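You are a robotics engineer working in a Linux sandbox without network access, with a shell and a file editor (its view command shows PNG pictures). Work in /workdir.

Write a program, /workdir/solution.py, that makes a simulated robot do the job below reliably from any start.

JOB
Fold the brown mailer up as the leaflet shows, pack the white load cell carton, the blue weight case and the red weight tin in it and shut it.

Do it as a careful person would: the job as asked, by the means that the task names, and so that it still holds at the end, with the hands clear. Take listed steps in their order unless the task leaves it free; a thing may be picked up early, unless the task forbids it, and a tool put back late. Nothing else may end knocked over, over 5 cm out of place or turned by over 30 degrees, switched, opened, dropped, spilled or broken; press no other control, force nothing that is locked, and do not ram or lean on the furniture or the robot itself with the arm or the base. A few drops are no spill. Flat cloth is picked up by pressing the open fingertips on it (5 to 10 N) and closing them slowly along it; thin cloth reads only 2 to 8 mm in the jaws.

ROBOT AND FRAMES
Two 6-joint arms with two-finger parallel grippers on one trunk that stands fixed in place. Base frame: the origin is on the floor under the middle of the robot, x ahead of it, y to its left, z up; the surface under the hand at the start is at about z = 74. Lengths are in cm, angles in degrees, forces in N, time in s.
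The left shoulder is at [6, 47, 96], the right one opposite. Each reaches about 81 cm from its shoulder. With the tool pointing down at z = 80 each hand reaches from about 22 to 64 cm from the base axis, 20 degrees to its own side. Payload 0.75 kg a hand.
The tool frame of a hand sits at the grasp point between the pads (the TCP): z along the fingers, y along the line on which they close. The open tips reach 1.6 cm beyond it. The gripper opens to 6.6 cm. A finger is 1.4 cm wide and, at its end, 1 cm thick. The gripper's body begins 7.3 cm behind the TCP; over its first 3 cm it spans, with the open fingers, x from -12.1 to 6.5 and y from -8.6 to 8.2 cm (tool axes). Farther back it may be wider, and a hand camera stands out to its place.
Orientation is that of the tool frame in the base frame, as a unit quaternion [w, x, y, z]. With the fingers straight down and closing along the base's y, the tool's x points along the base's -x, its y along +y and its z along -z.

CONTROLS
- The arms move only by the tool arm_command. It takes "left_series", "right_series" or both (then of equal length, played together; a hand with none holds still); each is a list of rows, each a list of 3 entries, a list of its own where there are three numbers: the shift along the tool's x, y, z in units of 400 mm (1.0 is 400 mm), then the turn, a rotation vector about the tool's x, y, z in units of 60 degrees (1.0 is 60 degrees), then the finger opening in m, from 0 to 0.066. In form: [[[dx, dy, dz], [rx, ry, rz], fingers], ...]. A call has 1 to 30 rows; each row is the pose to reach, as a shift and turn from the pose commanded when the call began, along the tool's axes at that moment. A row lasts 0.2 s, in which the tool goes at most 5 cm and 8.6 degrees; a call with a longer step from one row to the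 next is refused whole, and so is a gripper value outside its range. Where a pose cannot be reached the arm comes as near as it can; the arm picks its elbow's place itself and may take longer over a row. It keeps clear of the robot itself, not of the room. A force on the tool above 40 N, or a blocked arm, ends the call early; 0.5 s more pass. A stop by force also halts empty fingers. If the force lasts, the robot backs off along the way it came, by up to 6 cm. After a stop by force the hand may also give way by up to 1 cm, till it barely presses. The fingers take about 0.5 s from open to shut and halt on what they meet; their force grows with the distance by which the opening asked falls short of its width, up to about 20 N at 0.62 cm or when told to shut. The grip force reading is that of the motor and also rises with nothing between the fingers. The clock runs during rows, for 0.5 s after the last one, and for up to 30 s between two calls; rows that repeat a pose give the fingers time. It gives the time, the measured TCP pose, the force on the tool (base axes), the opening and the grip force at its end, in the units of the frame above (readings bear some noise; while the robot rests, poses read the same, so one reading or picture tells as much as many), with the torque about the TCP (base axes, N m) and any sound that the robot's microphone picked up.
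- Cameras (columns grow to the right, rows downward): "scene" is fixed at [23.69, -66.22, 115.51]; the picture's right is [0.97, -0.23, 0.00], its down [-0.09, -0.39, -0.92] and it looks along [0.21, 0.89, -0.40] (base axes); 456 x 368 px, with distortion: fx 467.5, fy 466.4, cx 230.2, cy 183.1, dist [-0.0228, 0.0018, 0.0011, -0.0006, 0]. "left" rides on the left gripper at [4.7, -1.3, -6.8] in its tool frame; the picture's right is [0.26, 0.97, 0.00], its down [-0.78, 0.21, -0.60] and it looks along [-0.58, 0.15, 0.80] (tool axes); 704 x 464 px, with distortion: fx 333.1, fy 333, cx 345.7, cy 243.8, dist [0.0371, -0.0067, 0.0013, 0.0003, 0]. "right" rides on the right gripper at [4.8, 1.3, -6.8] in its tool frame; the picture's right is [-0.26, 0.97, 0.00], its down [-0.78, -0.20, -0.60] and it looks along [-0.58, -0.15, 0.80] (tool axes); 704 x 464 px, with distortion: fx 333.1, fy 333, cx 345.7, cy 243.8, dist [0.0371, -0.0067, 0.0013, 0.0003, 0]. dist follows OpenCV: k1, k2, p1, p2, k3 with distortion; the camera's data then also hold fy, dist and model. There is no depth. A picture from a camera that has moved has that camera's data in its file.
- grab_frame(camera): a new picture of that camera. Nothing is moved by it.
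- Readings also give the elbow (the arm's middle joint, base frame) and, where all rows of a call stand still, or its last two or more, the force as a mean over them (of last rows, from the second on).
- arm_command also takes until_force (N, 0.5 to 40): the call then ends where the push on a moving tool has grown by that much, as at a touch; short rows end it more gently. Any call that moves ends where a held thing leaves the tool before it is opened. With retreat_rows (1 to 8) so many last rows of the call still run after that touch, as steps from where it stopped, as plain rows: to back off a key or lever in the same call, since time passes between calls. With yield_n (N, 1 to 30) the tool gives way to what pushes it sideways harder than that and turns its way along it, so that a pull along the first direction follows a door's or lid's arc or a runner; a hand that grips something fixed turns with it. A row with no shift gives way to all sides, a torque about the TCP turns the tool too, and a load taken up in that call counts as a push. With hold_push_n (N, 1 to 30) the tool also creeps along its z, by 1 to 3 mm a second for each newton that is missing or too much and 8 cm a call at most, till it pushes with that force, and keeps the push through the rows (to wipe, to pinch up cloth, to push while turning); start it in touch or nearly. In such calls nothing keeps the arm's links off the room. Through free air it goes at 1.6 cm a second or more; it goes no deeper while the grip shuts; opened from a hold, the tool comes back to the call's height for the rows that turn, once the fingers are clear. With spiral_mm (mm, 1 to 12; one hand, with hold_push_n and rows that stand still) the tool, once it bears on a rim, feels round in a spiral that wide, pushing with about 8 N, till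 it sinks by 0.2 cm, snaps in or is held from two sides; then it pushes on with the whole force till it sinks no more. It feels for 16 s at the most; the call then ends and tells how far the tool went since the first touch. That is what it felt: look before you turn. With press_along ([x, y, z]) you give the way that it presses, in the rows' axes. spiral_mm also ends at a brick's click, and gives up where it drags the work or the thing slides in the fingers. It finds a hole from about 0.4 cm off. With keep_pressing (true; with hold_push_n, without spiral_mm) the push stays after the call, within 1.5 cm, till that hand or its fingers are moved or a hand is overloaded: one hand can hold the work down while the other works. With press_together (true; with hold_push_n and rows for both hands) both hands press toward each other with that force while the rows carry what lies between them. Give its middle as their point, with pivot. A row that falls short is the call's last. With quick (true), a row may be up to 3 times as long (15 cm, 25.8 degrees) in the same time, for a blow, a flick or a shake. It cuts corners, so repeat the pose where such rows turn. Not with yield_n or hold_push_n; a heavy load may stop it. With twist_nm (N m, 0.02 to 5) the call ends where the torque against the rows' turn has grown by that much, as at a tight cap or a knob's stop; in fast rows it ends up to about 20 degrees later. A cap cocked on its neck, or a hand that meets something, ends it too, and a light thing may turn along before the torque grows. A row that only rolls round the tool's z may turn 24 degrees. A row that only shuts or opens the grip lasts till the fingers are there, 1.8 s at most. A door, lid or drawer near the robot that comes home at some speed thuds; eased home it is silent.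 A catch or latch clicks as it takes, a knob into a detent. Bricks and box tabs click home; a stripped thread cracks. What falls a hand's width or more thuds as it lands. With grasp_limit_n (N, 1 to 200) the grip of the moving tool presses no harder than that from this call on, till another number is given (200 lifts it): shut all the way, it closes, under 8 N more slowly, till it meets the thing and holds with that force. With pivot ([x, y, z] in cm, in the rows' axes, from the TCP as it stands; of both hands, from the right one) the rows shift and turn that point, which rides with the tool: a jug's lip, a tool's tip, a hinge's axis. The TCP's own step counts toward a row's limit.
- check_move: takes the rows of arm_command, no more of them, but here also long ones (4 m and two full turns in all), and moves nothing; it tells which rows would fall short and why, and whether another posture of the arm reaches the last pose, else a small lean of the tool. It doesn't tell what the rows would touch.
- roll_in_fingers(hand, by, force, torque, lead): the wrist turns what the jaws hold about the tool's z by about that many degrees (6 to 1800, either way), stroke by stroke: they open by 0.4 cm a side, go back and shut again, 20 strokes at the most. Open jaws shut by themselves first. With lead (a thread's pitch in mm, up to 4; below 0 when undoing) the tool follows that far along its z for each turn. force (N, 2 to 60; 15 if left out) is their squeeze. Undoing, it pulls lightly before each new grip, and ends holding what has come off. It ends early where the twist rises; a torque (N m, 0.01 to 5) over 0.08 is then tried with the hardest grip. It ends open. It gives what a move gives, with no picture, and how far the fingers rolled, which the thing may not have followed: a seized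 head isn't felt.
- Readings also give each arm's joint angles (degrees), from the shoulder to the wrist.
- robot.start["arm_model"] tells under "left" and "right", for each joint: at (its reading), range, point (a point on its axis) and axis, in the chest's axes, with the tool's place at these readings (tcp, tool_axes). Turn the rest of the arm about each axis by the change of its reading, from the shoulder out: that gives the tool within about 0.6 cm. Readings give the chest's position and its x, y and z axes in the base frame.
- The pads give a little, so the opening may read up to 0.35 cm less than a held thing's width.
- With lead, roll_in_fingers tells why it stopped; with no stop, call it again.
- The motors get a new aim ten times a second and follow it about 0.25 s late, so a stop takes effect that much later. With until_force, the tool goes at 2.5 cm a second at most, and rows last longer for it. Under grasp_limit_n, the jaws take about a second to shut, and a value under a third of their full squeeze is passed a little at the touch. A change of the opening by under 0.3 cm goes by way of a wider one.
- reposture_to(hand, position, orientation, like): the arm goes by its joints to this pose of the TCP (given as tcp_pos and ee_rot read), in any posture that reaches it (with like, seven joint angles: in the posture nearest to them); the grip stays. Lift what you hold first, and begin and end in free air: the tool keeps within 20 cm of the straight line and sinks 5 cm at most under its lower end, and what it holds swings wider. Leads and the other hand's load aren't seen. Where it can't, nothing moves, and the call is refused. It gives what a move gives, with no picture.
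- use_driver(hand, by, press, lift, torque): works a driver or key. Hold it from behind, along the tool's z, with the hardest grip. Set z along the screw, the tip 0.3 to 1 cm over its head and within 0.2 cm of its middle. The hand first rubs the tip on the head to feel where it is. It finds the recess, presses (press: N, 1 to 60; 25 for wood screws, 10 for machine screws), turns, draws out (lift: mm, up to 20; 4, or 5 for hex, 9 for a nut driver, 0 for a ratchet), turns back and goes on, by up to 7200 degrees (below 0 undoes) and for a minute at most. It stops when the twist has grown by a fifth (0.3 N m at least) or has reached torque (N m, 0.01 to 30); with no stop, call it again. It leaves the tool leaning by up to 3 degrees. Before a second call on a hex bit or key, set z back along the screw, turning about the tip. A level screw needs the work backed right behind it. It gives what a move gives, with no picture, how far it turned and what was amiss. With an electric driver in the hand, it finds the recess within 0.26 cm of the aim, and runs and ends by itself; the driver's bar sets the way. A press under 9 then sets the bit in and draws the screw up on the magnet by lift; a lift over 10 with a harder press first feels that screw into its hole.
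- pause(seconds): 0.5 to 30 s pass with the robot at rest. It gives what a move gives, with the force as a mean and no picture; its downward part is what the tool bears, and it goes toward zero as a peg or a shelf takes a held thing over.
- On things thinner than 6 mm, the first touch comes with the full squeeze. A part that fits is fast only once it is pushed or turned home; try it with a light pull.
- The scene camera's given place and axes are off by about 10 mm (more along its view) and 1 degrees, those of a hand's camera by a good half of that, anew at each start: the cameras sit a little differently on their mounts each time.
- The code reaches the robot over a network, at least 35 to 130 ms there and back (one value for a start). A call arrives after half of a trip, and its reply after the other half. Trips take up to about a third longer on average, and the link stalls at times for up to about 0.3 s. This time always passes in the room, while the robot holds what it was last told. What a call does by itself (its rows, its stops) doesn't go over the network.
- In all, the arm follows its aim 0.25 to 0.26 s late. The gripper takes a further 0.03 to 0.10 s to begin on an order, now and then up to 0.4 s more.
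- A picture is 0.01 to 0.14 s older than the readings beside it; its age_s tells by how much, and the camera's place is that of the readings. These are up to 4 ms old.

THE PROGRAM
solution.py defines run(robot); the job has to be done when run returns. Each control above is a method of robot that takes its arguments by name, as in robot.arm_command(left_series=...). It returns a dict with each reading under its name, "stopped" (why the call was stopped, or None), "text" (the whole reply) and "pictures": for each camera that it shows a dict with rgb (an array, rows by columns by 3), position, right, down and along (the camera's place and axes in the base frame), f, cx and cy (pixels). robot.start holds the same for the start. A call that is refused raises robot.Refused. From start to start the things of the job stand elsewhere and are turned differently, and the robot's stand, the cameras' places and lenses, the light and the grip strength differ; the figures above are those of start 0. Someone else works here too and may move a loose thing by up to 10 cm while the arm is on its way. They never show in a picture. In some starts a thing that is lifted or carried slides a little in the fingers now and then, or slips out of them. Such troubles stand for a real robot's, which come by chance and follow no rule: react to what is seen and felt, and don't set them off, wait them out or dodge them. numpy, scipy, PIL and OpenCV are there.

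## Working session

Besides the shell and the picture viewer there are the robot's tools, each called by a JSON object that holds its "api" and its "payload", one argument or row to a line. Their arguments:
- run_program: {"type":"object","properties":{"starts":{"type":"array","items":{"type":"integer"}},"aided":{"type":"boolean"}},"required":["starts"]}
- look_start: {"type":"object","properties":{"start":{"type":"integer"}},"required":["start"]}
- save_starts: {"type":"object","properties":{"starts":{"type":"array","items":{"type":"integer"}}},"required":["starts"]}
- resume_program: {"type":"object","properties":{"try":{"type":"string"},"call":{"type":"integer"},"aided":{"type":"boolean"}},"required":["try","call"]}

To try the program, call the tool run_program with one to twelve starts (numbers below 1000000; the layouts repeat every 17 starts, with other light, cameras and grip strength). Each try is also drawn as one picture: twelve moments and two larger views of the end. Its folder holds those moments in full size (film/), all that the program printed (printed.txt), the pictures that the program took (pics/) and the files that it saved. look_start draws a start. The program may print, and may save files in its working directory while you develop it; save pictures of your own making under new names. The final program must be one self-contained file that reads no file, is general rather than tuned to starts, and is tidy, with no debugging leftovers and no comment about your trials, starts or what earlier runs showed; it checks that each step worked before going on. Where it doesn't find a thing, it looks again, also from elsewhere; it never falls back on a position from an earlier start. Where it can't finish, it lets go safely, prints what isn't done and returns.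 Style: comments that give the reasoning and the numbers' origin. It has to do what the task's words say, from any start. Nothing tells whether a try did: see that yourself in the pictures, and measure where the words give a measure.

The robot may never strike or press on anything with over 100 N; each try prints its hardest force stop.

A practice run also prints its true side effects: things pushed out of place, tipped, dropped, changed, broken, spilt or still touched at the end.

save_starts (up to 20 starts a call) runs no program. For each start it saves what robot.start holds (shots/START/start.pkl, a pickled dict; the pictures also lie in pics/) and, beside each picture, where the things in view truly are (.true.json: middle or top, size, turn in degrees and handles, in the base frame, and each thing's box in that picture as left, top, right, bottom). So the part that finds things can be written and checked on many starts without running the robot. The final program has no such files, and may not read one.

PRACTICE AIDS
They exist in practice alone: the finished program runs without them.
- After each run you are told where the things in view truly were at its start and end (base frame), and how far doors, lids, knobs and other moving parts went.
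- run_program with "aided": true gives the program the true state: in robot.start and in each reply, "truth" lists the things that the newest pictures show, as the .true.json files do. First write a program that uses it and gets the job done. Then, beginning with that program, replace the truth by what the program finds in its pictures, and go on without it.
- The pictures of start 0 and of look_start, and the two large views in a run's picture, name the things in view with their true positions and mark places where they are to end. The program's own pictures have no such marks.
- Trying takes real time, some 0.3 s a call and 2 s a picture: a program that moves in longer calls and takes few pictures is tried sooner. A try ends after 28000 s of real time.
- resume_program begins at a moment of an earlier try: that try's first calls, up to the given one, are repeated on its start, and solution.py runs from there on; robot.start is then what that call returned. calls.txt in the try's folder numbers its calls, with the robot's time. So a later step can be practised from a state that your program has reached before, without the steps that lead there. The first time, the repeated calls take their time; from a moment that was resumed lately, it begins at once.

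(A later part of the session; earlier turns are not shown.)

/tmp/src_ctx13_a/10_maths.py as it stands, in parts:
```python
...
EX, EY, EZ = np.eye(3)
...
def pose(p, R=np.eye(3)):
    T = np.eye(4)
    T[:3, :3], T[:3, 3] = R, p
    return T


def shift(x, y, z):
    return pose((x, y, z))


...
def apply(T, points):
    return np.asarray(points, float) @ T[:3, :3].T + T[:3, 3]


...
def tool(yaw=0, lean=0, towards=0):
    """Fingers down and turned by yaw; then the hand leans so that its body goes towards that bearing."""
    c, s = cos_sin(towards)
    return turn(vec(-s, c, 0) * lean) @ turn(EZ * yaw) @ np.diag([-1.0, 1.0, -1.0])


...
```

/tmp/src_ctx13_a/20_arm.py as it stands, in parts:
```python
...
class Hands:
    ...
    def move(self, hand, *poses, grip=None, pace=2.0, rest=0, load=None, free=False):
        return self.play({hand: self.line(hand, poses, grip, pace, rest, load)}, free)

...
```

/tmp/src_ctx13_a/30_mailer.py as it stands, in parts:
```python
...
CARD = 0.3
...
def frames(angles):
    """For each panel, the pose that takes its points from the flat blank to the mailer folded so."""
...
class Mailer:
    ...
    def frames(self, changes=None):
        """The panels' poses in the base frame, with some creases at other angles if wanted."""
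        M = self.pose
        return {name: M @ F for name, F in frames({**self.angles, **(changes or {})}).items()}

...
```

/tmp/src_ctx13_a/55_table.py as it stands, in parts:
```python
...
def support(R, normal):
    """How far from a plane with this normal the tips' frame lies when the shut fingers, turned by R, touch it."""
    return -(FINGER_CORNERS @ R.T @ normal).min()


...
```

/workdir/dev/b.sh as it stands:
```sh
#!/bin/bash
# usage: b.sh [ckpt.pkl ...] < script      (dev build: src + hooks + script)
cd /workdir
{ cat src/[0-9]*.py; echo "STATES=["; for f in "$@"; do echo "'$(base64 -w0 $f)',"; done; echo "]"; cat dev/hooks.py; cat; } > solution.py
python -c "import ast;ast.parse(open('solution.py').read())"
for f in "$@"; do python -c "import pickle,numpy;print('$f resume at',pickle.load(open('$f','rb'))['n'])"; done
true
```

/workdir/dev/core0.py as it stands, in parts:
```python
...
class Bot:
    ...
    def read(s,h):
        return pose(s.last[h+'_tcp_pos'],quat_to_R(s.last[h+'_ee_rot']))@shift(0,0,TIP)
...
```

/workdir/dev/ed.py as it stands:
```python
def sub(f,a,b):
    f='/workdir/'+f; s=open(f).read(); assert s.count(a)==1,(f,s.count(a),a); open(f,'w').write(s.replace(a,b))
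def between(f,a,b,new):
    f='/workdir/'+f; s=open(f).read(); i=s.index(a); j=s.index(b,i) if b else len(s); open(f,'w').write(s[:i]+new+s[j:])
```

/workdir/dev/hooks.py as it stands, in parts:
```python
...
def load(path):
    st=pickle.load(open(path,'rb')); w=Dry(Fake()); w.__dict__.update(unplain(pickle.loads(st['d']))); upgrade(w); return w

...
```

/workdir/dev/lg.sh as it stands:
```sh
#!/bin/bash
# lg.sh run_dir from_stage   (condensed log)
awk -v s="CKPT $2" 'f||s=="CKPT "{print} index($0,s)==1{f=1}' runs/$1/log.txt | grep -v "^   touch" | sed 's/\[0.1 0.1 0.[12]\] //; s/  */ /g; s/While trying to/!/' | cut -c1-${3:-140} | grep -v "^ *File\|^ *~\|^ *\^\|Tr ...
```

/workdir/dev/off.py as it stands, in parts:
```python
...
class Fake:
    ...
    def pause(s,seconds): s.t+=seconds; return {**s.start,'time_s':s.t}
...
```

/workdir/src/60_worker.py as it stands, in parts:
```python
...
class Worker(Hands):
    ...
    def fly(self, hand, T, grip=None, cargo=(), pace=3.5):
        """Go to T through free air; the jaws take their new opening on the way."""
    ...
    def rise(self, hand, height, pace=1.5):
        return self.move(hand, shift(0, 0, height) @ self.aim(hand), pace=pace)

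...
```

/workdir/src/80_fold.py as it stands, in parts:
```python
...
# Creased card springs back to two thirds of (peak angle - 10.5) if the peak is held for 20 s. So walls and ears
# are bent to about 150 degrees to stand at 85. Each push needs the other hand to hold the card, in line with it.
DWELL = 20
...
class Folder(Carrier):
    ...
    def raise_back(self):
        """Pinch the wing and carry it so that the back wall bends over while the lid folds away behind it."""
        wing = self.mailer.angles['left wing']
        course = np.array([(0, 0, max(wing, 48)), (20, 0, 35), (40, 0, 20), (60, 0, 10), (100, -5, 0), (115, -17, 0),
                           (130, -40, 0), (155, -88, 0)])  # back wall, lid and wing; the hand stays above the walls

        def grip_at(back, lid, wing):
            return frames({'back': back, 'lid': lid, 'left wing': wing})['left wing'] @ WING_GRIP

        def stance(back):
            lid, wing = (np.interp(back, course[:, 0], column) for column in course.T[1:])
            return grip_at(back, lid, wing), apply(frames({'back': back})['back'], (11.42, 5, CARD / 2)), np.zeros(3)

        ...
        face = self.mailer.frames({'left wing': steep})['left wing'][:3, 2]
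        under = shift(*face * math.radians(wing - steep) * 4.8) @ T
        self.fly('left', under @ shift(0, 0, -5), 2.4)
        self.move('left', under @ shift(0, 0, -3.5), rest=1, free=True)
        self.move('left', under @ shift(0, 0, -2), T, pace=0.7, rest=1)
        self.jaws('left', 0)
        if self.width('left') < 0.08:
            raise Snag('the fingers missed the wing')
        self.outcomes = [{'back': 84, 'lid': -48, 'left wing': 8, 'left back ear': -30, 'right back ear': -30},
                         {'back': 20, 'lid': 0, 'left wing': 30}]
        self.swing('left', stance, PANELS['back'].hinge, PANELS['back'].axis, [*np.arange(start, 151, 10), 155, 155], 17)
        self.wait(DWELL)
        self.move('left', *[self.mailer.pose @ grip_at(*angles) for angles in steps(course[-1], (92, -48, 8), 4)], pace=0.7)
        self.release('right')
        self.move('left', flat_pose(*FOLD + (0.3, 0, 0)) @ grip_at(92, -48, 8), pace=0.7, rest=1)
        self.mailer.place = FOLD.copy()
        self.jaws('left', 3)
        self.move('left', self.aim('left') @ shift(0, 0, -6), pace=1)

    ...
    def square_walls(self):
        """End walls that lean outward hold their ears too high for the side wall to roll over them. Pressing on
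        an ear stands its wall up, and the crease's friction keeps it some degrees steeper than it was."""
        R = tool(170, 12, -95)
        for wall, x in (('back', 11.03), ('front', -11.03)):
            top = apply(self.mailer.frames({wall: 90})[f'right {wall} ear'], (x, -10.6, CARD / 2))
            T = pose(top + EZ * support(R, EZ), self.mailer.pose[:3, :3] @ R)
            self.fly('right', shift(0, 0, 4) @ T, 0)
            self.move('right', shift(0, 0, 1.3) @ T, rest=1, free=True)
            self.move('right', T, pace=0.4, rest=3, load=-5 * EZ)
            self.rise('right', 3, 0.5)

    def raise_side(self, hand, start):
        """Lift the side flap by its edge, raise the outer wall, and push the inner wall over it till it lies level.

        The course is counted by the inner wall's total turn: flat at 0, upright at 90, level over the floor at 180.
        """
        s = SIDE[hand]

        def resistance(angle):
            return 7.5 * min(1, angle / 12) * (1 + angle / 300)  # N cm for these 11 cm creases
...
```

```bash
cd /workdir; for d in runs/068_*; do echo "== $d: $(grep -h 'While trying\|FORCE\|slipped\|out of reach' $d/log.txt | sed 's/While trying to/!/; s/  */ /g' | cut -c1-90 | tr '\n' '|')"; done; dev/lg.sh 068_start45 ears 175 | head -62
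```

```text
== runs/068_start1: ! pack the blue weight case: the fingers missed the blue weight case.|
== runs/068_start14: 
== runs/068_start15: ! move the white load cell carton aside: the fingers missed the white load cell carton.|
== runs/068_start2:  !! 404 ['heard: click, click', 'row 4 (right hand): FORCE at 40 N ']|! lock the right wall: stopped in row 4 (right hand): the force on the tool passed its lim|
== runs/068_start3: 
== runs/068_start39: 
== runs/068_start4:  !! 470 ['row 1 (right hand): FORCE at 40 N ']|! pack the red weight tin: stopped in row 1 (right hand): the force on the tool passed its|
== runs/068_start41: 
== runs/068_start45: ! lock the right wall: the right wall does not roll in.|! lock the right wall: the right wall does not roll in.|
== runs/068_start6: ! move the white load cell carton aside: the fingers missed the white load cell carton.|
 788 square r [ 3.4 -8.3 7.2] e [-0.1 0.2 0.2] F [1 1 2] g 0.01 24 o [-1 0 19] dM [ 0.4 -0.3 -0.6] 0 back=78 Rbear=90 Rfear=89 front=82
 790 square r [ 3.3 -8.5 5.6] e [-0.2 0. -0.1] F [-4 -3 8] g 0.01 24 o [ 0 -1 18] dM [ 0.4 -0.3 -0.6] 0 back=78 Rbear=96 Rfear=89 front=82
 792 square r [ 3.6 -8.4 8.9] e F [ 0 0 -3] g 0.01 24 o [-2 -1 20] dM [ 0.4 -0.3 -0.6] 0 back=78 Rbear=90 Rfear=89 front=82
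 794 square r [-3.5 -8.4 7.1] e [ 0. -0. 0.] F [1 1 2] g 0.01 25 o [-1 -1 19] dM [ 0.4 -0.3 -0.6] 0 back=78 Rbear=90 Rfear=89 front=82
 796 square r [-3.2 -8.7 5.5] e [ 0.3 -0.3 -0.2] F [3 1 8] g 0.01 24 o [ 0 0 18] dM [ 0.4 -0.3 -0.6] 0 back=78 Rbear=90 Rfear=91 front=86
 798 square r [-3.5 -8.4 8.7] e [ 0. 0. -0.1] F [ 0 -1 -4] g 0.01 24 o [-2 0 19] dM [ 0.4 -0.3 -0.6] 0 back=78 Rbear=90 Rfear=89 front=86
 811 catch_ r [ -0.2 -21.7 -0.2] e [-0.2 0.2 0. ] F [ -7 -12 8] g 0.01 24 o [ 0 -1 19] dM [ 0.4 -0.3 -0.6] 0 back=78 Lbear=92 Louter=0 Rbear~90 Ltop~-0 Rfear~89 Linner~-0 Rout
 812 catch_ r [ -0.2 -21.7 -0.2] e [-0.2 -0.1 0. ] F [ -9 -14 10] g 0.01 25 o [-1 0 18] dM [ 0.4 -0.3 -0.6] 0 back=78 Lbear=92 Louter=0 Rbear~90 Ltop~-0 Rfear~89 Linner~-0 Rou
 815 catch_ r [ -0.1 -21.6 -0.1] e [-0.1 -0. -0.1] F [ -1 -10 0] g 0.01 24 o [-2 1 20] dM [ 0.5 -0.3 0.4] 0 back=78 Lbear=92 Louter=0 Rbear~90 Ltop~-0 Rfear~89 Linner~-0 Route
 817 raise_ r [ -0.1 -21.5 0.7] e [-0.1 0.1 -0.2] F [ 8 -2 -3] g 0.01 24 o [-2 8 21] dM [ 0.5 -0.3 0.4] 0 back=78 Lbear=91 Louter=0 Rbear~90 Ltop=-0 Rfear~89 Linner~-0 Router~
 818 raise_ r [ -0.1 -21.2 1.6] e [-0.1 0.1 0. ] F [ 6 -4 -2] g 0.01 23 o [ 0 7 22] dM [ 0.5 -0.4 0.4] 0 back=78 Lbear=91 Louter=0 Rbear~90 Ltop=-0 Rfear~89 Linner~-0 Router~0
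 820 raise_ r [ -0.1 -20.1 2.4] e [-0.1 0.6 0.2] F [ 2 -3 3] g 0.01 24 o [ 0 7 22] dM [ 0.4 -0.4 0.4] 0 back=78 Lbear=91 Louter=0 Rbear~90 Ltop=-0 Rfear~89 Linner~-0 Router=8 
 822 raise_ r [ -0.1 -18.7 2.1] e [-0.1 0.5 0.1] F [-5 -5 3] g 0.01 24 o [-1 6 19] dM [ 0.4 -0.3 0.4] 0 back=78 Lbear=91 Louter=0 Rbear~90 Ltop=-0 Rfear~89 Linner~-0 Router=13
 823 raise_ r [ 0.2 -17.4 2.1] e [0.2 0.3 0.3] F [ -6 -10 4] g 0.01 25 o [ 2 4 19] dM [ 0.4 -0.4 0.4] 0 back=78 Lbear=91 Louter=0 Rbear~90 Ltop=-0 Rfear~89 Linner~-0 Router=5 
 825 raise_ r [ 0.2 -17.1 3.6] e [0.2 0.2 0.3] F [-3 -6 -3] g 0.01 24 o [-2 6 20] dM [ 0.5 -0.4 0.4] 0 back=78 Lbear=91 Louter=0 Rbear~90 Ltop=-0 Rfear~89 Linner~-0 Router=18 
 826 raise_ r [ 0.2 -16. 5.1] e [0.2 0.5 0.6] F [ 0 -4 -4] g 0.01 24 o [-3 5 19] dM [ 0.5 -0.4 0.4] 0 back=78 Lbear=91 Louter=0 Rbear=90 Ltop~-0 Rfear=89 Linner~-0 Router=30 f
 827 raise_ r [ -0.1 -15.1 6.3] e [-0.1 0.5 0.6] F [ 0 0 -4] g 0.01 24 o [-4 7 20] dM [ 0.5 -0.4 0.4] 0 back=78 Lbear=92 Louter=0 Rbear=90 Ltop=-0 Rfear=89 Linner~-0 Router=42
 828 raise_ r [ -0.1 -13.9 7.1] e [-0.1 0.5 0.4] F [ 0 -1 -4] g 0.01 24 o [-2 3 19] dM [ 0.5 -0.4 0.4] 0 back=78 Lbear=92 Louter=0 Rbear=90 Ltop=-0 Rfear=89 Linner~-0 Router=5
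 830 raise_ r [ -0.1 -13.1 7.5] e [-0.1 0.1 -0. ] F [-6 -6 2] g 0.01 24 o [ 0 2 19] dM [ 0.5 -0.4 0.4] 0 back=78 Lbear=92 Louter=0 Rbear=90 Ltop=-0 Rfear=89 Linner~-0 Router=5
 832 raise_ r [ -0.1 -11.9 8. ] e [-0.1 0.1 -0. ] F [-4 -4 1] g 0.4 0 o [-3 3 20] dM [ 0.5 -0.4 0.4] 0 back=78 Lbear=92 Louter=0 Rbear=90 Ltop=-0 Rfear=89 Linner~-0 Router=70 
 833 raise_ r [ 0. -11. 7.9] e [ 0. -0.1 -0.2] F [-6 -7 1] g 1.17 0 o [-1 2 18] dM [ 0.5 -0.4 0.4] 0 back=78 Lbear=93 Louter=0 Rbear=90 Ltop=-0 Rfear=89 Linner~-0 Router=78 fr
 835 raise_ r [ 0. -10.1 7.7] e [ 0. -0.3 -0.3] F [-6 -7 0] g 2.27 0 o [-2 1 17] dM [ 0.5 -0.4 0.4] 0 back=78 Lbear=93 Louter=0 Rbear=90 Ltop=-0 Rfear=89 Linner~-0 Router=89 f
 836 raise_ r [ 0.1 -9.2 7.3] e [ 0.1 -0.5 -0.4] F [-8 -8 3] g 2.68 0 o [ 2 -2 19] dM [ 0.5 -0.4 0.4] 0 back=78 Lbear=93 Louter=0 Rbear=92 Ltop=-0 Rfear=96 Linner~-0 Router=91
 838 raise_ r [ 0.1 -8.9 6.8] e [ 0.1 -0.4 -0.4] F [-7 -9 3] g 3.41 0 o [ 0 0 20] dM [ 0.5 -0.4 0.4] 0 back=78 Lbear=93 Louter=0 Rbear=94 Ltop=-0 Rfear=101 Linner~-0 Router=91
 840 raise_ r [ 0.1 -8.8 6.5] e [ 0.1 -0.4 -0.4] F [-1 -3 3] g 4.2 0 o [ 0 1 20] dM [ 0.5 -0.4 0.4] 0 back=78 Lbear=93 Louter=0 Rbear=94 Ltop=-0 Rfear=94 Linner~-0 Router=91 f
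 841 raise_ r [ 0.1 -8.6 6.1] e [ 0.1 -0.4 -0.3] F [-6 -6 2] g 4.58 0 o [ 1 0 20] dM [ 0.5 -0.4 0.4] 0 back=78 Lbear=93 Louter=0 Rbear=96 Ltop=-0 Rfear=91 Linner~-0 Router=90 
 842 raise_ r [ 0.1 -8.4 5.7] e [ 0.1 -0.5 -0.2] F [-7 -9 5] g 4.56 0 o [ 0 0 18] dM [ 0.5 -0.4 0.4] 0 back=78 Lbear=93 Louter=0 Rbear=98 Ltop=-0 Rfear=100 Linner~-0 Router=91
 844 raise_ r [ 0.2 -7.9 5.4] e [ 0.2 -0.2 -0.1] F [ 0 -2 6] g 4.58 0 o [-3 3 20] dM [ 0.5 -0.4 0.4] 0 back=79 Lbear=93 Louter=0 Rbear=100 Ltop=-0 Rfear=103 Linner~-0 Router=9
 846 stroke r [ 0.2 -7.6 4.7] e [ 0.2 -0.3 -0.1] F [-4 -5 5] g 3.74 1 o [-2 1 22] dM [ 0.5 -0.4 0.4] 0 back=80 Lbear=93 Louter=0 Rbear=97 Ltop=-0 Rfear=90 Linner~-0 Router=90 
 854 stroke r [-0. -7.5 3.5] e [-0. -0.3 -0.5] F [-4 -6 3] g 3.65 2 o [5 0 1] dM [ 0.6 -0.6 0.4] 0 back=80 Lbear=88 Louter~0 Rbear=89 Ltop~-0 Rfear=89 Linner~-0 Router=87 fron
 856 stroke r [ 0.1 -7.4 2.5] e [ 0.1 -0.2 -0.2] F [-8 -9 5] g 3.42 2 o [4 1 1] dM [ 0.8 -0.5 -0.6] 0 back=80 Lbear=88 Louter~0 Rbear=89 Ltop~-0 Rfear=89 Linner~-0 Router=88 f
 858 stroke r [ 0.1 -7.4 1.4] e [ 0.1 -0. -0.1] F [0 0 2] g 3.24 2 o [ 4 -1 0] dM [ 0.9 -0.3 -0.6] 0 back=81 Lbear=88 Louter~0 Rbear=90 Ltop~-0 Rfear=89 Linner~-0 Router=89 fr
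 860 stroke r [ 0.1 -7.7 1.6] e F [11 12 0] g 2.6 1 o [3 0 0] dM [ 0.7 -0.3 -0.6] 0 back=81 Lbear=88 Louter~0 Rbear=89 Ltop~-0 Rfear=89 Linner~-0 Router=89 front=85 Rtop=66 Lf
 !! 377 ['row 4 (right hand): left; the comm']
 861 stroke r [ 0.1 -8.2 1.7] e [0. 0. 0.] F [-4 -3 0] g 1.62 2 o [2 1 1] dM [ 0.7 -0.5 -0.6] 1 back=81 Lbear~88 Louter~0 Rbear=89 Ltop~-0 Rfear=89 Linner~-0 Router=89 front=8
 863 stroke r [-0.2 -8.3 1.6] e [-0.2 -0. -0. ] F [2 3 2] g 1.62 1 o [-1 1 0] dM [ 0.6 -0.5 -0.6] 0 back=82 Lbear~88 Louter~0 Rbear=89 Ltop~-0 Rfear=89 Linner~-0 Router=90 fro
 865 stroke r [-0.2 -8.4 1.5] e [-0.2 0.1 -0.1] F [ 5 7 -3] g 0.86 28 o [-2 0 0] dM [ 0.6 -0.3 -0.6] 0 back=82 Lbear~88 Louter~0 Rbear=90 Ltop~-0 Rfear=90 Linner~-0 Router=90 
 866 stroke r [-0.2 -8.4 1.5] e [-0.2 0.1 -0.1] F [0 2 3] g 0.86 28 o [-1 0 0] dM [ 0.5 -0.3 -0.6] 0 back=82 Lbear~88 Louter~0 Rbear=90 Ltop~-0 Rfear=90 Linner~-0 Router=90 fr
 868 stroke r [-0.2 -8.4 1.5] e [-0.2 0.1 -0.1] F [-2 0 11] g 0.86 28 o [-2 1 0] dM [ 0.5 -0.3 -0.6] 0 back=82 Lbear~88 Louter~0 Rbear=90 Ltop~-0 Rfear=90 Linner~-0 Router=90 
 869 stroke r [-0.5 -8.8 0.1] e [-0.5 -0.3 -1.3] F [ 2 4 19] g 0.93 6 o [ 0 0 -1] dM [ 0.4 -0.7 -0.6] 0 back=83 Lbear~88 Louter~0 Rbear=90 Ltop~-0 Rfear=90 Linner~-0 Router=90
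 871 stroke r [-0.2 -8.5 0.5] e [-0.2 -0.2 -0.9] F [-6 -7 1] g 1.22 1 o [0 0 0] dM [ 0.7 -0.6 -0.6] 1 back=82 Lbear~88 Louter~0 Rbear=90 Ltop~-0 Rfear=90 Linner~-0 Router=90 f
 873 latch r [-0.1 -8.3 0.8] e [-0.1 -0. -0.6] F [-7 -8 1] g 6.62 0 o [-1 0 0] dM [ 0.8 -0.1 -0.6] 0 back=81 Lbear~88 Louter~0 Rbear=87 Ltop~-0 Rfear=89 Linner~-0 Router=60 fr
 875 latch r [-0.1 -9.3 9. ] e [-0.1 0. -0.4] F [ 0 0 -4] g 6.62 0 o [0 0 0] dM [ 0.8 0.1 -1.6] 0 back=80 Lbear~88 Louter~0 Rbear=87 Ltop~-0 Rfear=89 Linner~-0 Router=52 front
 905 #394 look rrrr [0.8, 0.83, 0.83, 0.82] [42.1 6.1 -0.5] [-0.5 0.2 0.5] Lfear 93/86 Router 50/52 Rtop 58/40 Rinner 47/66
 927 #402 look r [0.82] [42.1 6.2 -0.5] [-0.5 0.3 0.5] Lfear 93/82 Rinner 47/66
 931 #404 look r [0.85] [42.1 6.2 -0.5] [-0.5 0.3 0.5] Lfear 93/82 Router 52(2)/52 Rinner 46/66
 947 stroke r [ 0.2 -7.5 4.8] e [ 0.2 -0.2 0.1] F [-5 -5 4] g 3.83 4 o [ 1 -1 18] dM [ 0.5 -0.3 -0.5] 0 back=82 Lbear=88 Louter=0 Rbear=101 Ltop=0 Rfear~89 Linner=-0 Router=83
 954 stroke r [ 0.3 -7.2 4.5] e [0.3 0. 0.6] F [-5 -6 9] g 3.81 4 o [ 6 -1 1] dM [ 0.5 -0.3 -0.5] 0 back=84 Lbear=87 Louter~0 Rbear=109 Ltop~0 Rfear~89 Linner~-0 Router=87 fro
 956 stroke r [ 0.3 -6.8 4.4] e [0.3 0.4 1.7] F [-7 -9 17] g 3.59 7 o [5 0 2] dM [ 0.6 -0.2 -0.5] 0 back=86 Lbear=87 Louter~0 Rbear=114 Ltop~0 Rfear~89 Linner~-0 Router=91 fro
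! lock the right wall: the right wall does not roll in.
 970 #422 look rr [0.78, 0.81] [42.1 7.4 -1. ] [-0.5 0.1 -0. ] Router 53/52 Rtop 50/40 Rinner 51/67
 988 #429 look r [0.89] [42.1 7.6 -1. ] [-0.5 0.4 0. ] Lfear 93/79 Rinner 53/67
 993 #431 look r [0.83] [42.1 7.6 -0.9] [-0.5 0.4 0.1] Lfear 93/79 Router 53(1)/52 Rinner 53/67
1008 stroke r [ 0.2 -7.6 4.5] e [ 0.2 -0.3 -0.2] F [-2 -4 6] g 3.62 4 o [-2 2 18] dM [ 0.5 -0.4 -0.1] 0 back=83 Lbear=89 Louter=1 Rbear~86 Ltop=0 Rfear=89 Linner=0 Router=83 f
1017 stroke r [-0.2 -7.5 3.4] e [-0.2 -0.3 -0.5] F [-6 -6 3] g 3.93 0 o [5 0 2] dM [ 0.4 -0.5 -0.1] 0 back=85 Lbear=88 Louter=0 Rbear~86 Ltop~0 Rfear=89 Linner~0 Router=83 fro
1019 stroke r [-0.1 -7.4 2.2] e [-0.1 -0.2 -0.4] F [ -8 -10 2] g 3.46 0 o [5 0 1] dM [ 0.4 -0.5 -0.1] 0 back=85 Lbear=88 Louter=-0 Rbear~86 Ltop~0 Rfear=89 Linner~0 Router=87 
1020 stroke r [-0.1 -7.5 1.5] e [-0.1 -0.1 0. ] F [ -8 -12 3] g 3.14 0 o [ 4 -1 1] dM [ 0.5 -0.3 -0.1] 0 back=84 Lbear=88 Louter=0 Rbear~86 Ltop~0 Rfear=89 Linner~0 Router=88 
1022 stroke r [-0.1 -7.6 1.6] e [-0.1 0.2 0.2] F [11 14 -2] g 2.36 1 o [4 0 1] dM [ 0.5 -0.2 -1.1] 0 back=82 Lbear=88 Louter=0 Rbear~86 Ltop~0 Rfear=89 Linner~0 Router=89 fron
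1023 stroke r [-0. -8.2 1.7] e [-0. 0.1 0.1] F [11 14 0] g 1.62 2 o [4 1 0] dM [ 0.5 -0.4 -0.1] 1 back=82 Lbear=88 Louter~0 Rbear~86 Ltop~0 Rfear=90 Linner~0 Router=90 front=8
1030 stroke r [-0.1 -8.4 1.8] e [-0.1 0.1 0.2] F [ 8 10 0] g 0.88 13 o [2 0 0] dM [ 0.5 -0.4 -0.1] 1 back=82 Lbear=88 Louter~0 Rbear~86 Ltop~0 Rfear=90 Linner~0 Router=90 fron
1031 stroke r [-0.2 -8.5 1.6] e [-0.2 -0. -0. ] F [3 5 1] g 0.88 14 o [ 2 -1 -1] dM [ 0.4 -0.4 -0.1] 0 back=82 Lbear=88 Louter~0 Rbear~86 Ltop~0 Rfear=90 Linner~0 Router=90 fr
1032 stroke r [-0.2 -8.7 1.5] e [-0.2 -0.2 -0.1] F [ 7 8 12] g 0.88 13 o [2 0 0] dM [ 0.3 -0.6 -0.1] 0 back=82 Lbear=88 Louter~0 Rbear~86 Ltop~0 Rfear=90 Linner~0 Router=90 fr
```

```bash
cd /workdir; for d in runs/068_*; do echo "== $d $(python -c "
import pickle;a=pickle.load(open('$d/ck_front_wall.pkl','rb'))['ang'];print(round(a['back']),round(a['right back ear']))") sq: $(grep ' square ' $d/log.txt | grep -o 'back[=~][0-9]*\|front[=~][0-9]*' | tr '\n' ' ' | awk '{print $1,$2,"->",$(NF-1),$NF}') clicks $(grep -c click $d/log.txt) earlooks: $(dev/lg.sh $(basename $d) front_wall 300 | awk '/CKPT ears/{exit} / look /{print}' | grep -o '[LR]bear -[0-9]*([0-9]*)/*-*[0-9]*' | tr '\n' ' ')"; done; dev/lg.sh 068_start45 ears 400 | grep "^ *86[0-9] \|^ *87[0-9] " | sed 's/Lbear.*Rbear/Rbear/; s/L[a-z]*[=~]-*[0-9]* *//g' | cut -c1-200;  dev/lg.sh 068_start4 place_box 150 | sed -n 1,22p
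```

```text
== runs/068_start1 87 -43 sq: back=84 front=84 -> back=85 front=86 clicks 2 earlooks: Lbear -43(2) Rbear -43(3) 
== runs/068_start14 84 -28 sq: back=79 front=82 -> back=79 front=85 clicks 2 earlooks: Lbear -28(3) Rbear -27(2) 
== runs/068_start15 85 -29 sq: front=84 back=85 -> front=86 back=85 clicks 2 earlooks: Lbear -30(2) Rbear -28(3) 
== runs/068_start2 84 -31 sq: front=82 back=82 -> front=85 back=84 clicks 2 earlooks: Lbear -32(2) Rbear -31(3)/-31 
== runs/068_start3 87 -42 sq: back=83 front=84 -> back=88 front=85 clicks 2 earlooks: Lbear -42(3) Rbear -42(2) 
== runs/068_start39 85 -36 sq: front=83 back=81 -> front=84 back=80 clicks 2 earlooks: Lbear -37(2) Rbear -37(2) 
== runs/068_start4 85 -38 sq: back=83 front=85 -> back=86 front=89 clicks 2 earlooks: Lbear -38(2) Rbear -39(3) 
== runs/068_start41 84 -25 sq: back=78 front=83 -> back=78 front=88 clicks 2 earlooks: Lbear -27(2) Rbear -24(2) 
== runs/068_start45 80 -13 sq: back=78 front=82 -> back=78 front=86 clicks 0 earlooks: Lbear -14(3) Rbear -14(2) 
== runs/068_start6 86 -39 sq: front=84 back=81 -> front=87 back=81 clicks 2 earlooks: Lbear -39(2) Rbear -40(3)/-39 
 860 stroke r [ 0.1 -7.7 1.6] e F [11 12 0] g 2.6 1 o [3 0 0] dM [ 0.7 -0.3 -0.6] 0 back=81 Rbear=89 Rfear=89 Router=89 front=85 Rtop=66 Rinner=95
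 861 stroke r [ 0.1 -8.2 1.7] e [0. 0. 0.] F [-4 -3 0] g 1.62 2 o [2 1 1] dM [ 0.7 -0.5 -0.6] 1 back=81 Rbear=89 Rfear=89 Router=89 front=85 Rtop=65 Rinner=106
 863 stroke r [-0.2 -8.3 1.6] e [-0.2 -0. -0. ] F [2 3 2] g 1.62 1 o [-1 1 0] dM [ 0.6 -0.5 -0.6] 0 back=82 Rbear=89 Rfear=89 Router=90 front=85 Rtop=63 Rinner=108
 865 stroke r [-0.2 -8.4 1.5] e [-0.2 0.1 -0.1] F [ 5 7 -3] g 0.86 28 o [-2 0 0] dM [ 0.6 -0.3 -0.6] 0 back=82 Rbear=90 Rfear=90 Router=90 front=85 Rtop=66 Rinner=114
 866 stroke r [-0.2 -8.4 1.5] e [-0.2 0.1 -0.1] F [0 2 3] g 0.86 28 o [-1 0 0] dM [ 0.5 -0.3 -0.6] 0 back=82 Rbear=90 Rfear=90 Router=90 front=85 Rtop=66 Rinner=114
 868 stroke r [-0.2 -8.4 1.5] e [-0.2 0.1 -0.1] F [-2 0 11] g 0.86 28 o [-2 1 0] dM [ 0.5 -0.3 -0.6] 0 back=82 Rbear=90 Rfear=90 Router=90 front=85 Rtop=66 Rinner=114
 869 stroke r [-0.5 -8.8 0.1] e [-0.5 -0.3 -1.3] F [ 2 4 19] g 0.93 6 o [ 0 0 -1] dM [ 0.4 -0.7 -0.6] 0 back=83 Rbear=90 Rfear=90 Router=90 front=85 Rtop=69 Rinner=111
 871 stroke r [-0.2 -8.5 0.5] e [-0.2 -0.2 -0.9] F [-6 -7 1] g 1.22 1 o [0 0 0] dM [ 0.7 -0.6 -0.6] 1 back=82 Rbear=90 Rfear=90 Router=90 front=85 Rtop=64 Rinner=112
 873 latch r [-0.1 -8.3 0.8] e [-0.1 -0. -0.6] F [-7 -8 1] g 6.62 0 o [-1 0 0] dM [ 0.8 -0.1 -0.6] 0 back=81 Rbear=87 Rfear=89 Router=60 front=85 Rtop=40 Rinner=67
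 875 latch r [-0.1 -9.3 9. ] e [-0.1 0. -0.4] F [ 0 0 -4] g 6.62 0 o [0 0 0] dM [ 0.8 0.1 -1.6] 0 back=80 Rbear=87 Rfear=89 Router=52 front=85 Rtop=40 Rinner=66
 carry white right lean 18 skew 0 w 3.4 [ 44.1 -21.5 180.3] -> [33.9 3. ] -180
 found [33.8 2.9 0.6] err[-0.1 0.1] blue [ 59.1
 976 #447 look r [0.95] [33.2 -0.2 -1.4] [0. 0.2 0.6] 
 carry blue right lean 12 skew 0 w 5.6 [ 59.1 -27.7 30.2] -> [35.8 -2.8] 89
 found [35.8 -3. 87.7] err[-0.1 0.3] red [ 54.7 
 1009 #463 look r [0.84] [33.2 -0.4 -1.3] [-0. 0.3 0.7] 
 carry red right lean 0 skew 0 w 4.4 [ 54.7 -16.4 61.2] -> [30.8 -3.1] 89
 !! 470 ['row 1 (right hand): FORCE at 40 N ']
! pack the red weight tin: stopped in row 1 (right hand): the force on the tool passed its limit at 40 N (the readings are from after the stop); the c
 found [ 49. -21.9 115.2] err[0.3 0.4]
 1039 #477 look r [0.93] [33.3 -0.4 -1.6] [0.1 0.3 0.4] 
 carry red right lean 0 skew 0 w 4.4 [ 49. -21.9 115.2] -> [30.9 -3.1] 148
 found [ 30.7 -3.4 220.8] err[-0.1 0.2]
 1074 #493 look r [0.94] [33.2 -0.5 -1.3] [-0. 0.2 0.7] 
CKPT pack_all 493 t 1074 pics 78 cpu 99
 1078 #495 look r [0.96] [33.1 -0.5 -1.3] [-0.1 0.2 0.7] lid -52(1)/-49 tuck -0(0)
 1134 #508 look l [0.9] [33.2 -0.4 -1.5] [0.1 0.2 0.5] lid -47(1)/-44 tuck 70(1)/69 Rwing 0(0)/0
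 1186 #521 look r [0.89] [33.2 -0.3 -2.8] [-0. 0.2 1.2] lid -44(1)/-44 Lwing 11(3)/11 Rwing 71(4)/71
 1247 #538 look lll [0.93, 0.91, 0.89] [33.5 -0.3 -2.2] [0.1 0.3 0.8] lid -44(1)/-44 Lwing 72(3)/71
CKPT lid_flaps 538 t 1247 pics 84 cpu 115
 1294 #550 look l [0.96] [35.1 2.8 5.8] [-0. 0.4 0.8] lid 6(1)/6 Lwing 70(4)/68 Rwing 71(3)/71
1311 follow l [ 4.4 8.7 13.3] e [-0. 0. -0.1] F [-5 3 1] g 3.98 0 o [-6 -4 2] dM [ 0. -0.4 -0.8] 0 back~87 Lwing=68 lid=6 Rwing=71
```

```bash
cd /workdir; sed -n '464,473p' runs/068_start4/calls.txt | cut -c1-260; ls runs/068_start4/pics | awk -F_ '$1>=460 && $1<=476' | tr '\n' ' '; grep -n "carry\|missed\|found" runs/068_start{1,15,6}/log.txt | grep -B1 -A1 missed | cut -c1-150; sed -n '/    def play/,/    def jaws/p' src/20_arm.py
```

```text
464 1016.7 s arm_command
465 1022.0 s arm_command
466 1022.1 s grab_frame
467 1024.1 s arm_command
468 1025.5 s arm_command
469 1027.3 s arm_command
470 1028.4 s arm_command
471 1030.1 s arm_command
472 1032.1 s arm_command
473 1033.1 s reposture_to
463_left.json 463_left.png 473_right.json 473_right.png 475_right.json 475_right.png runs/068_start1/log.txt:210:   carry blue left lean 0 skew 0 w 5.6 [ 55.9  44.5 179.4] -> [36.5 -2.9] 90
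runs/068_start1/log.txt:211:While trying to pack the blue weight case: the fingers missed the blue weight case.
runs/068_start1/log.txt:212:   found  [49.8 39.3  0.7] err[ 0.5 -0.5] red [47.  5
--
runs/068_start15/log.txt:3:   carry white right lean 0 skew 0 w 3.4 [ 44.5 -20.6  83.7] -> [ 53.  -18.5] 60
runs/068_start15/log.txt:4:While trying to move the white load cell carton aside: the fingers missed the white load cell carton.
runs/068_start15/log.txt:5:   found  [ 49.7 -16.7  85.1] err[-0.3 -0.2] blue [ 3
--
runs/068_start6/log.txt:3:   carry white left lean 30 skew 0 w 3.4 [37.8 -5.7 11.1] -> [58.5 44.5] 30
runs/068_start6/log.txt:4:While trying to move the white load cell carton aside: the fingers missed the white load cell carton.
runs/068_start6/log.txt:5:   found  [37.9 -0.8  7.3] err[-0.7 -0.1] blue [ 55.7
    def play(self, series, free=False):
        """Play rows for one hand or both. Returns False where something left the fingers on the way.

        In free air the joints' remaining lag is learnt at the end; in touch it would be the load's.
        """
        for hand, rows in series.items():
            if joint_margin(self.arm[hand].joints(np.array([row.pose for row in rows])))[1:].min(initial=0) < -4:
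                raise Snag(f'the {hand} hand cannot reach that far')
        count = max(len(rows) for rows in series.values())
        for first in range(0, count, 30):
            span = range(first, min(count, first + 30))
            calls = {hand + '_series': self.encode(hand, [rows[min(k, len(rows) - 1)] for k in span])
                     for hand, rows in series.items()}
            self.call('arm_command', **calls)
            lines = self.reply['text'].split('\n')
            trouble = self.reply['stopped'] or next((line for line in lines if 'out of reach' in line), None)
            if trouble:
                # The command is now the pose measured at the stop, and the arm has since sagged below it.
                for hand in series:
                    arm = self.arm[hand]
                    arm.q, arm.way = self.joints(hand), np.zeros(6)
                    arm.command = arm.lead(arm.q)
                    self.unsure.add(hand)
                if 'left the tool' in trouble:
                    return False
                raise Snag(trouble)
        if free:
            for hand in series:
                self.arm[hand].bias += 0.6 * np.clip(self.joints(hand) - self.arm[hand].q, -1.5, 1.5)
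        return True

    def line(self, hand, poses, grip=None, pace=2.0, rest=0, load=None):
        """Rows straight through the poses at pace cm a row, and rest more rows at the last one."""
        grip = self.arm[hand].grip if grip is None else grip
        A, rows = self.aim(hand), []
        for B in poses:
            distance, angle = gap(A, B)
            count = max(1, math.ceil(max(distance / pace, angle / min(6.5, 5 * pace))))
            rows += [Row(blend(A, B, s), grip, load) for s in steps(0, 1, count)]
            A = B
        return rows + rows[-1:] * rest

    def move(self, hand, *poses, grip=None, pace=2.0, rest=0, load=None, free=False):
        return self.play({hand: self.line(hand, poses, grip, pace, rest, load)}, free)

    def jaws(self, hand, grip):
```

```bash
cd /workdir; cat > /tmp/e4.py <<'EOF'
exec(open('/workdir/dev/ed.py').read())
F='src/80_fold.py'
sub(F,"are bent to about 150 degrees","are bent to 150 or 160 degrees")
sub(F,"""(130, -40, 0), (155, -88, 0)])  # back wall, lid and wing; the hand stays above the walls""",
"""(130, -40, 0), (155, -85, 0), (163, -92, 0)])  # back wall, lid, wing; the hand stays above the walls""")
sub(F,"""'left back ear': -30, 'right back ear': -30}""","""'left back ear': -38, 'right back ear': -38}""")
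sub(F,"[*np.arange(start, 151, 10), 155, 155]","[*np.arange(start, 156, 10), 157, 163, 163]")
between(F,"""        R = tool(170, 12, -95)
""","""    def raise_side(""","""        R = self.mailer.pose[:3, :3] @ tool(170, 10, -95)
        for wall, x in (('back', 11.03), ('front', -11.03)):
            tops = [apply(self.mailer.frames({wall: angle})[f'right {wall} ear'], (x, -10.5, CARD / 2)) for angle in (81, 91)]
            leaning, upright = (pose(top + EZ * support(R, EZ), R) for top in tops)
            self.fly('right', shift(0, 0, 3.5) @ leaning, 0)
            self.move('right', shift(0, 0, 0.8) @ leaning, rest=1, free=True)
            self.move('right', leaning, upright, pace=0.25, rest=3, load=-5 * EZ)
            self.rise('right', 3, 0.5)

""")
EOF
python /tmp/e4.py; dev/b.sh <<'EOF'
def run(robot):
    r=robot.start; print({k:r[k] for k in r if k.startswith('right')}); r=robot.grab_frame(camera='right'); cv2.imwrite('a.png',r['pictures']['right']['rgb'][...,::-1]); print([(t['name'],t['centre'],t.get('tilt')) for t in r['truth'] if 'tin' in t['name']])
    for k in range(3):
        r=robot.pause(seconds=0.5); print(r['right_force'],r['right_gripper_width'])
EOF
```

```text
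(no output)
```

{"api": "resume_program", "payload": {
  "try": "068_start4",
  "call": 469,
  "aided": true
}}

```text
start 4: the program ran to its end; ended at 1030 s after 4 calls; force stops 1, the hardest at 40 N; side effects: none; picture: runs/069_start4/film.png
truly, at the start (base frame, cm): brown mailer middle [34.8, 8.3, 74.1], turned -77.0 degrees; white load cell carton middle [52.6, -9.3, 74.8], turned 161.0 degrees; brown mailer inside top [35.2, 8.4, 74.3], turned -77.0 degrees; blue weight case middle [61.7, -8.8, 74.8], turned 97.0 degrees; red weight tin middle [54.4, -17.0, 74.8], turned -71.0 degrees; brown mailer left back ear middle [40.5, 20.9, 74.1], turned to 0.0 degrees (shut 90.0, open 0.0); brown mailer left outer wall middle [32.1, 19.8, 74.1], turned to -0.0 degrees (shut 90.0, open 0.0); brown mailer left wall top middle [31.4, 22.9, 74.1], turned to 0.0 degrees (shut 90.0, open 0.0); brown mailer back wall middle [43.1, 10.3, 74.1], turned to -0.0 degrees (shut 90.0, open 0.0); brown mailer left inner wall middle [30.6, 26.0, 74.1], turned to 0.0 degrees (shut 90.0, open 0.0); brown mailer left lid wing middle [49.1, 21.8, 74.1], turned to 0.0 degrees (shut 90.0, open 0.0); blue spacer middle [36.5, -29.0, 74.6], turned -86.0 degrees; brown mailer left front ear middle [24.1, 17.1, 74.1], turned to -0.0 degrees (shut 90.0, open 0.0); thumb nut middle [44.0, -29.0, 74.7], turned 0.0 degrees; brown mailer lid middle [51.3, 12.2, 74.1], turned to -0.0 degrees (shut 90.0, open 0.0); brown mailer right inner wall middle [38.9, -9.4, 74.1], turned to 0.0 degrees (shut 90.0, open 0.0)
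truly, at the end (base frame, cm): brown mailer middle [42.7, 5.8, 74.1], turned -88.0 degrees; white load cell carton middle [43.8, -22.1, 74.8], turned 179.0 degrees; brown mailer inside top [43.1, 5.8, 74.3], turned -88.0 degrees; blue weight case middle [58.9, -28.2, 74.8], turned 29.0 degrees; red weight tin middle [54.1, -24.8, 74.8], turned -72.0 degrees; brown mailer right lid wing middle [53.4, -3.8, 83.3], turned to 0.2 degrees (shut 90.0, open 0.0); overload stop middle [51.5, -29.0, 74.6], turned -90.0 degrees; brown mailer right wall top middle [43.1, -6.6, 79.0], turned to 48.9 degrees (shut 90.0, open 0.0); brown mailer right back ear middle [46.3, -2.6, 77.1], turned to 91.0 degrees (shut 90.0, open 0.0); glue stick middle [68.5, -26.0, 78.8], turned -90.0 degrees; brown mailer right outer wall middle [43.0, -4.9, 76.4], turned to 51.3 degrees (shut 90.0, open 0.0); brown mailer right inner wall middle [43.0, -3.8, 80.0], turned to 66.4 degrees (shut 90.0, open 0.0); thumb nut middle [44.0, -29.0, 74.7], turned 0.0 degrees; folding rule middle [75.5, -16.5, 75.7], turned -4.0 degrees; brown mailer right front ear middle [39.8, -2.9, 76.9], turned to 88.0 degrees (shut 90.0, open 0.0); bubble level middle [51.5, -35.5, 74.8], turned -90.0 degrees
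truly, parts that move: brown mailer left back ear turns from 90 (shut) to 0 (open) degrees: 0 at the start, -71 to 153.3 on the way, 89.5 at the end; brown mailer left outer wall turns from 90 (shut) to 0 (open) degrees: -0 at the start, -0.2 to 90.5 on the way, 89.5 at the end; brown mailer left wall top turns from 90 (shut) to 0 (open) degrees: 0 at the start, 0 to 98.7 on the way, 85.6 at the end; brown mailer back wall turns from 90 (shut) to 0 (open) degrees: -0 at the start, -0.1 to 158.7 on the way, 86.8 at the end; brown mailer left inner wall turns from 90 (shut) to 0 (open) degrees: 0 at the start, -0.1 to 110.1 on the way, 93.7 at the end; brown mailer left lid wing turns from 90 (shut) to 0 (open) degrees: 0 at the start, -4.9 to 96.3 on the way, 10.7 at the end; brown mailer left front ear turns from 90 (shut) to 0 (open) degrees: -0 at the start, -27 to 144.6 on the way, 89.5 at the end; brown mailer lid turns from 90 (shut) to 0 (open) degrees: -0 at the start, -90.7 to 5.3 on the way, -50.5 at the end
{'right_tcp_pos': [55.6, -16.16, 79.9], 'right_ee_rot': [0.001, 0.241, 0.97, 0.029], 'right_force': [0.5, -0.1, 0.7], 'right_mean force': [0.64, 0.29, 1.66], 'right_ft_torque': [-0.09, 0.0, 0.0], 'right_gripper_width': 0.0, 'right_gripper_force': 23.3, 'right_joint angles': [31.1, 57.4, 0.0, 46.8, 2.5, 73.4, 58.3], 'right_elbow': [30.42, -32.27, 106.74], "right joints allow a turn about the tool's z of": [110.0, -230.0]}
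[('red weight tin', [54.1, -24.8, 74.8], 0)]
[-0.5, -0.4, 0.7] 0.0
[0.2, -0.6, 1.6] 0.0
[0.1, -0.5, 0.9] 0.0
```

```bash
cd /workdir; for d in runs/068_* runs/067_*; do grep -A1 "click" $d/log.txt | grep -v "click\|^--" | sed 's/  */ /g' | grep -o "^ *[0-9]* stroke . \[[^]]*\] e \(\[[^]]*\] \)*F \[[^]]*\] g [0-9.]* [0-9]*" | sed 's/.*stroke //; s/\[[^]]* \([0-9.-]*\) *\] e .*F/z\1 F/' | tr '\n' '|'; echo; done
```

```text
r z0.1 F [ 2 3 18] g 0.95 6|l z1.8 F [ 3 -3 3] g 0.92 18|
l z0.1 F [ 3 -2 17] g 0.97 8|
r z0.1 F [-2 -2 17] g 0.96 7|l z0.1 F [-3 0 15] g 0.99 12|
r z0.5 F [6 7 3] g 0.92 8|l z0.5 F [ 4 -4 17] g 0.93 10|
r z0.5 F [ 0 -1 22] g 0.89 9|l z0.1 F [ 0 0 17] g 0.95 12|
r z0.2 F [ 3 7 18] g 0.95 8|l z0.5 F [ 1 0 17] g 0.96 7|
r z1.8 F [-1 -1 11] g 0.89 17|l z0.2 F [ 3 -2 17] g 0.94 7|
l z0.1 F [-2 2 13] g 0.95 8|

r z0.6 F [ 0 -1 0] g 1.38 0|l z F [ 4 -6 16] g 0.96 12|
r z1.5 F [ 6 9 13] g 0.91 14|l z0.1 F [ 0 -1 16] g 0.98 6|
r z0.2 F [ 4 4 19] g 1.04 8|l z0.1 F [ 4 -3 12] g 0.97 6|

r z0.1 F [-1 1 17] g 0.95 13|l z0.1 F [ 1 -3 12] g 0.98 12|
r z0.5 F [7 9 2] g 0.94 7|l z0.1 F [ 1 -2 11] g 0.96 10|
r z0.2 F [ 2 2 19] g 0.94 9|l z0.1 F [-1 -1 16] g 0.95 10|
r z0.2 F [-1 1 19] g 0.99 9|l z0.2 F [ 4 -4 12] g 0.96 6|
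r z0.2 F [-3 -3 17] g 0.95 8|l z0.1 F [ 4 -4 17] g 0.94 10|
r z0.2 F [ 0 0 17] g 0.98 6|l z0.1 F [ 4 -3 15] g 0.95 8|
r z F [-2 -1 17] g 1.02 8|l z0.4 F [ 4 -4 12] g 0.9 8|
r z0.2 F [ 3 4 20] g 0.93 10|l z0.2 F [ 2 -2 17] g 0.95 10|
r z0.6 F [-3 -2 18] g 0.93 7|l z0.2 F [ 0 0 15] g 0.96 7|
```

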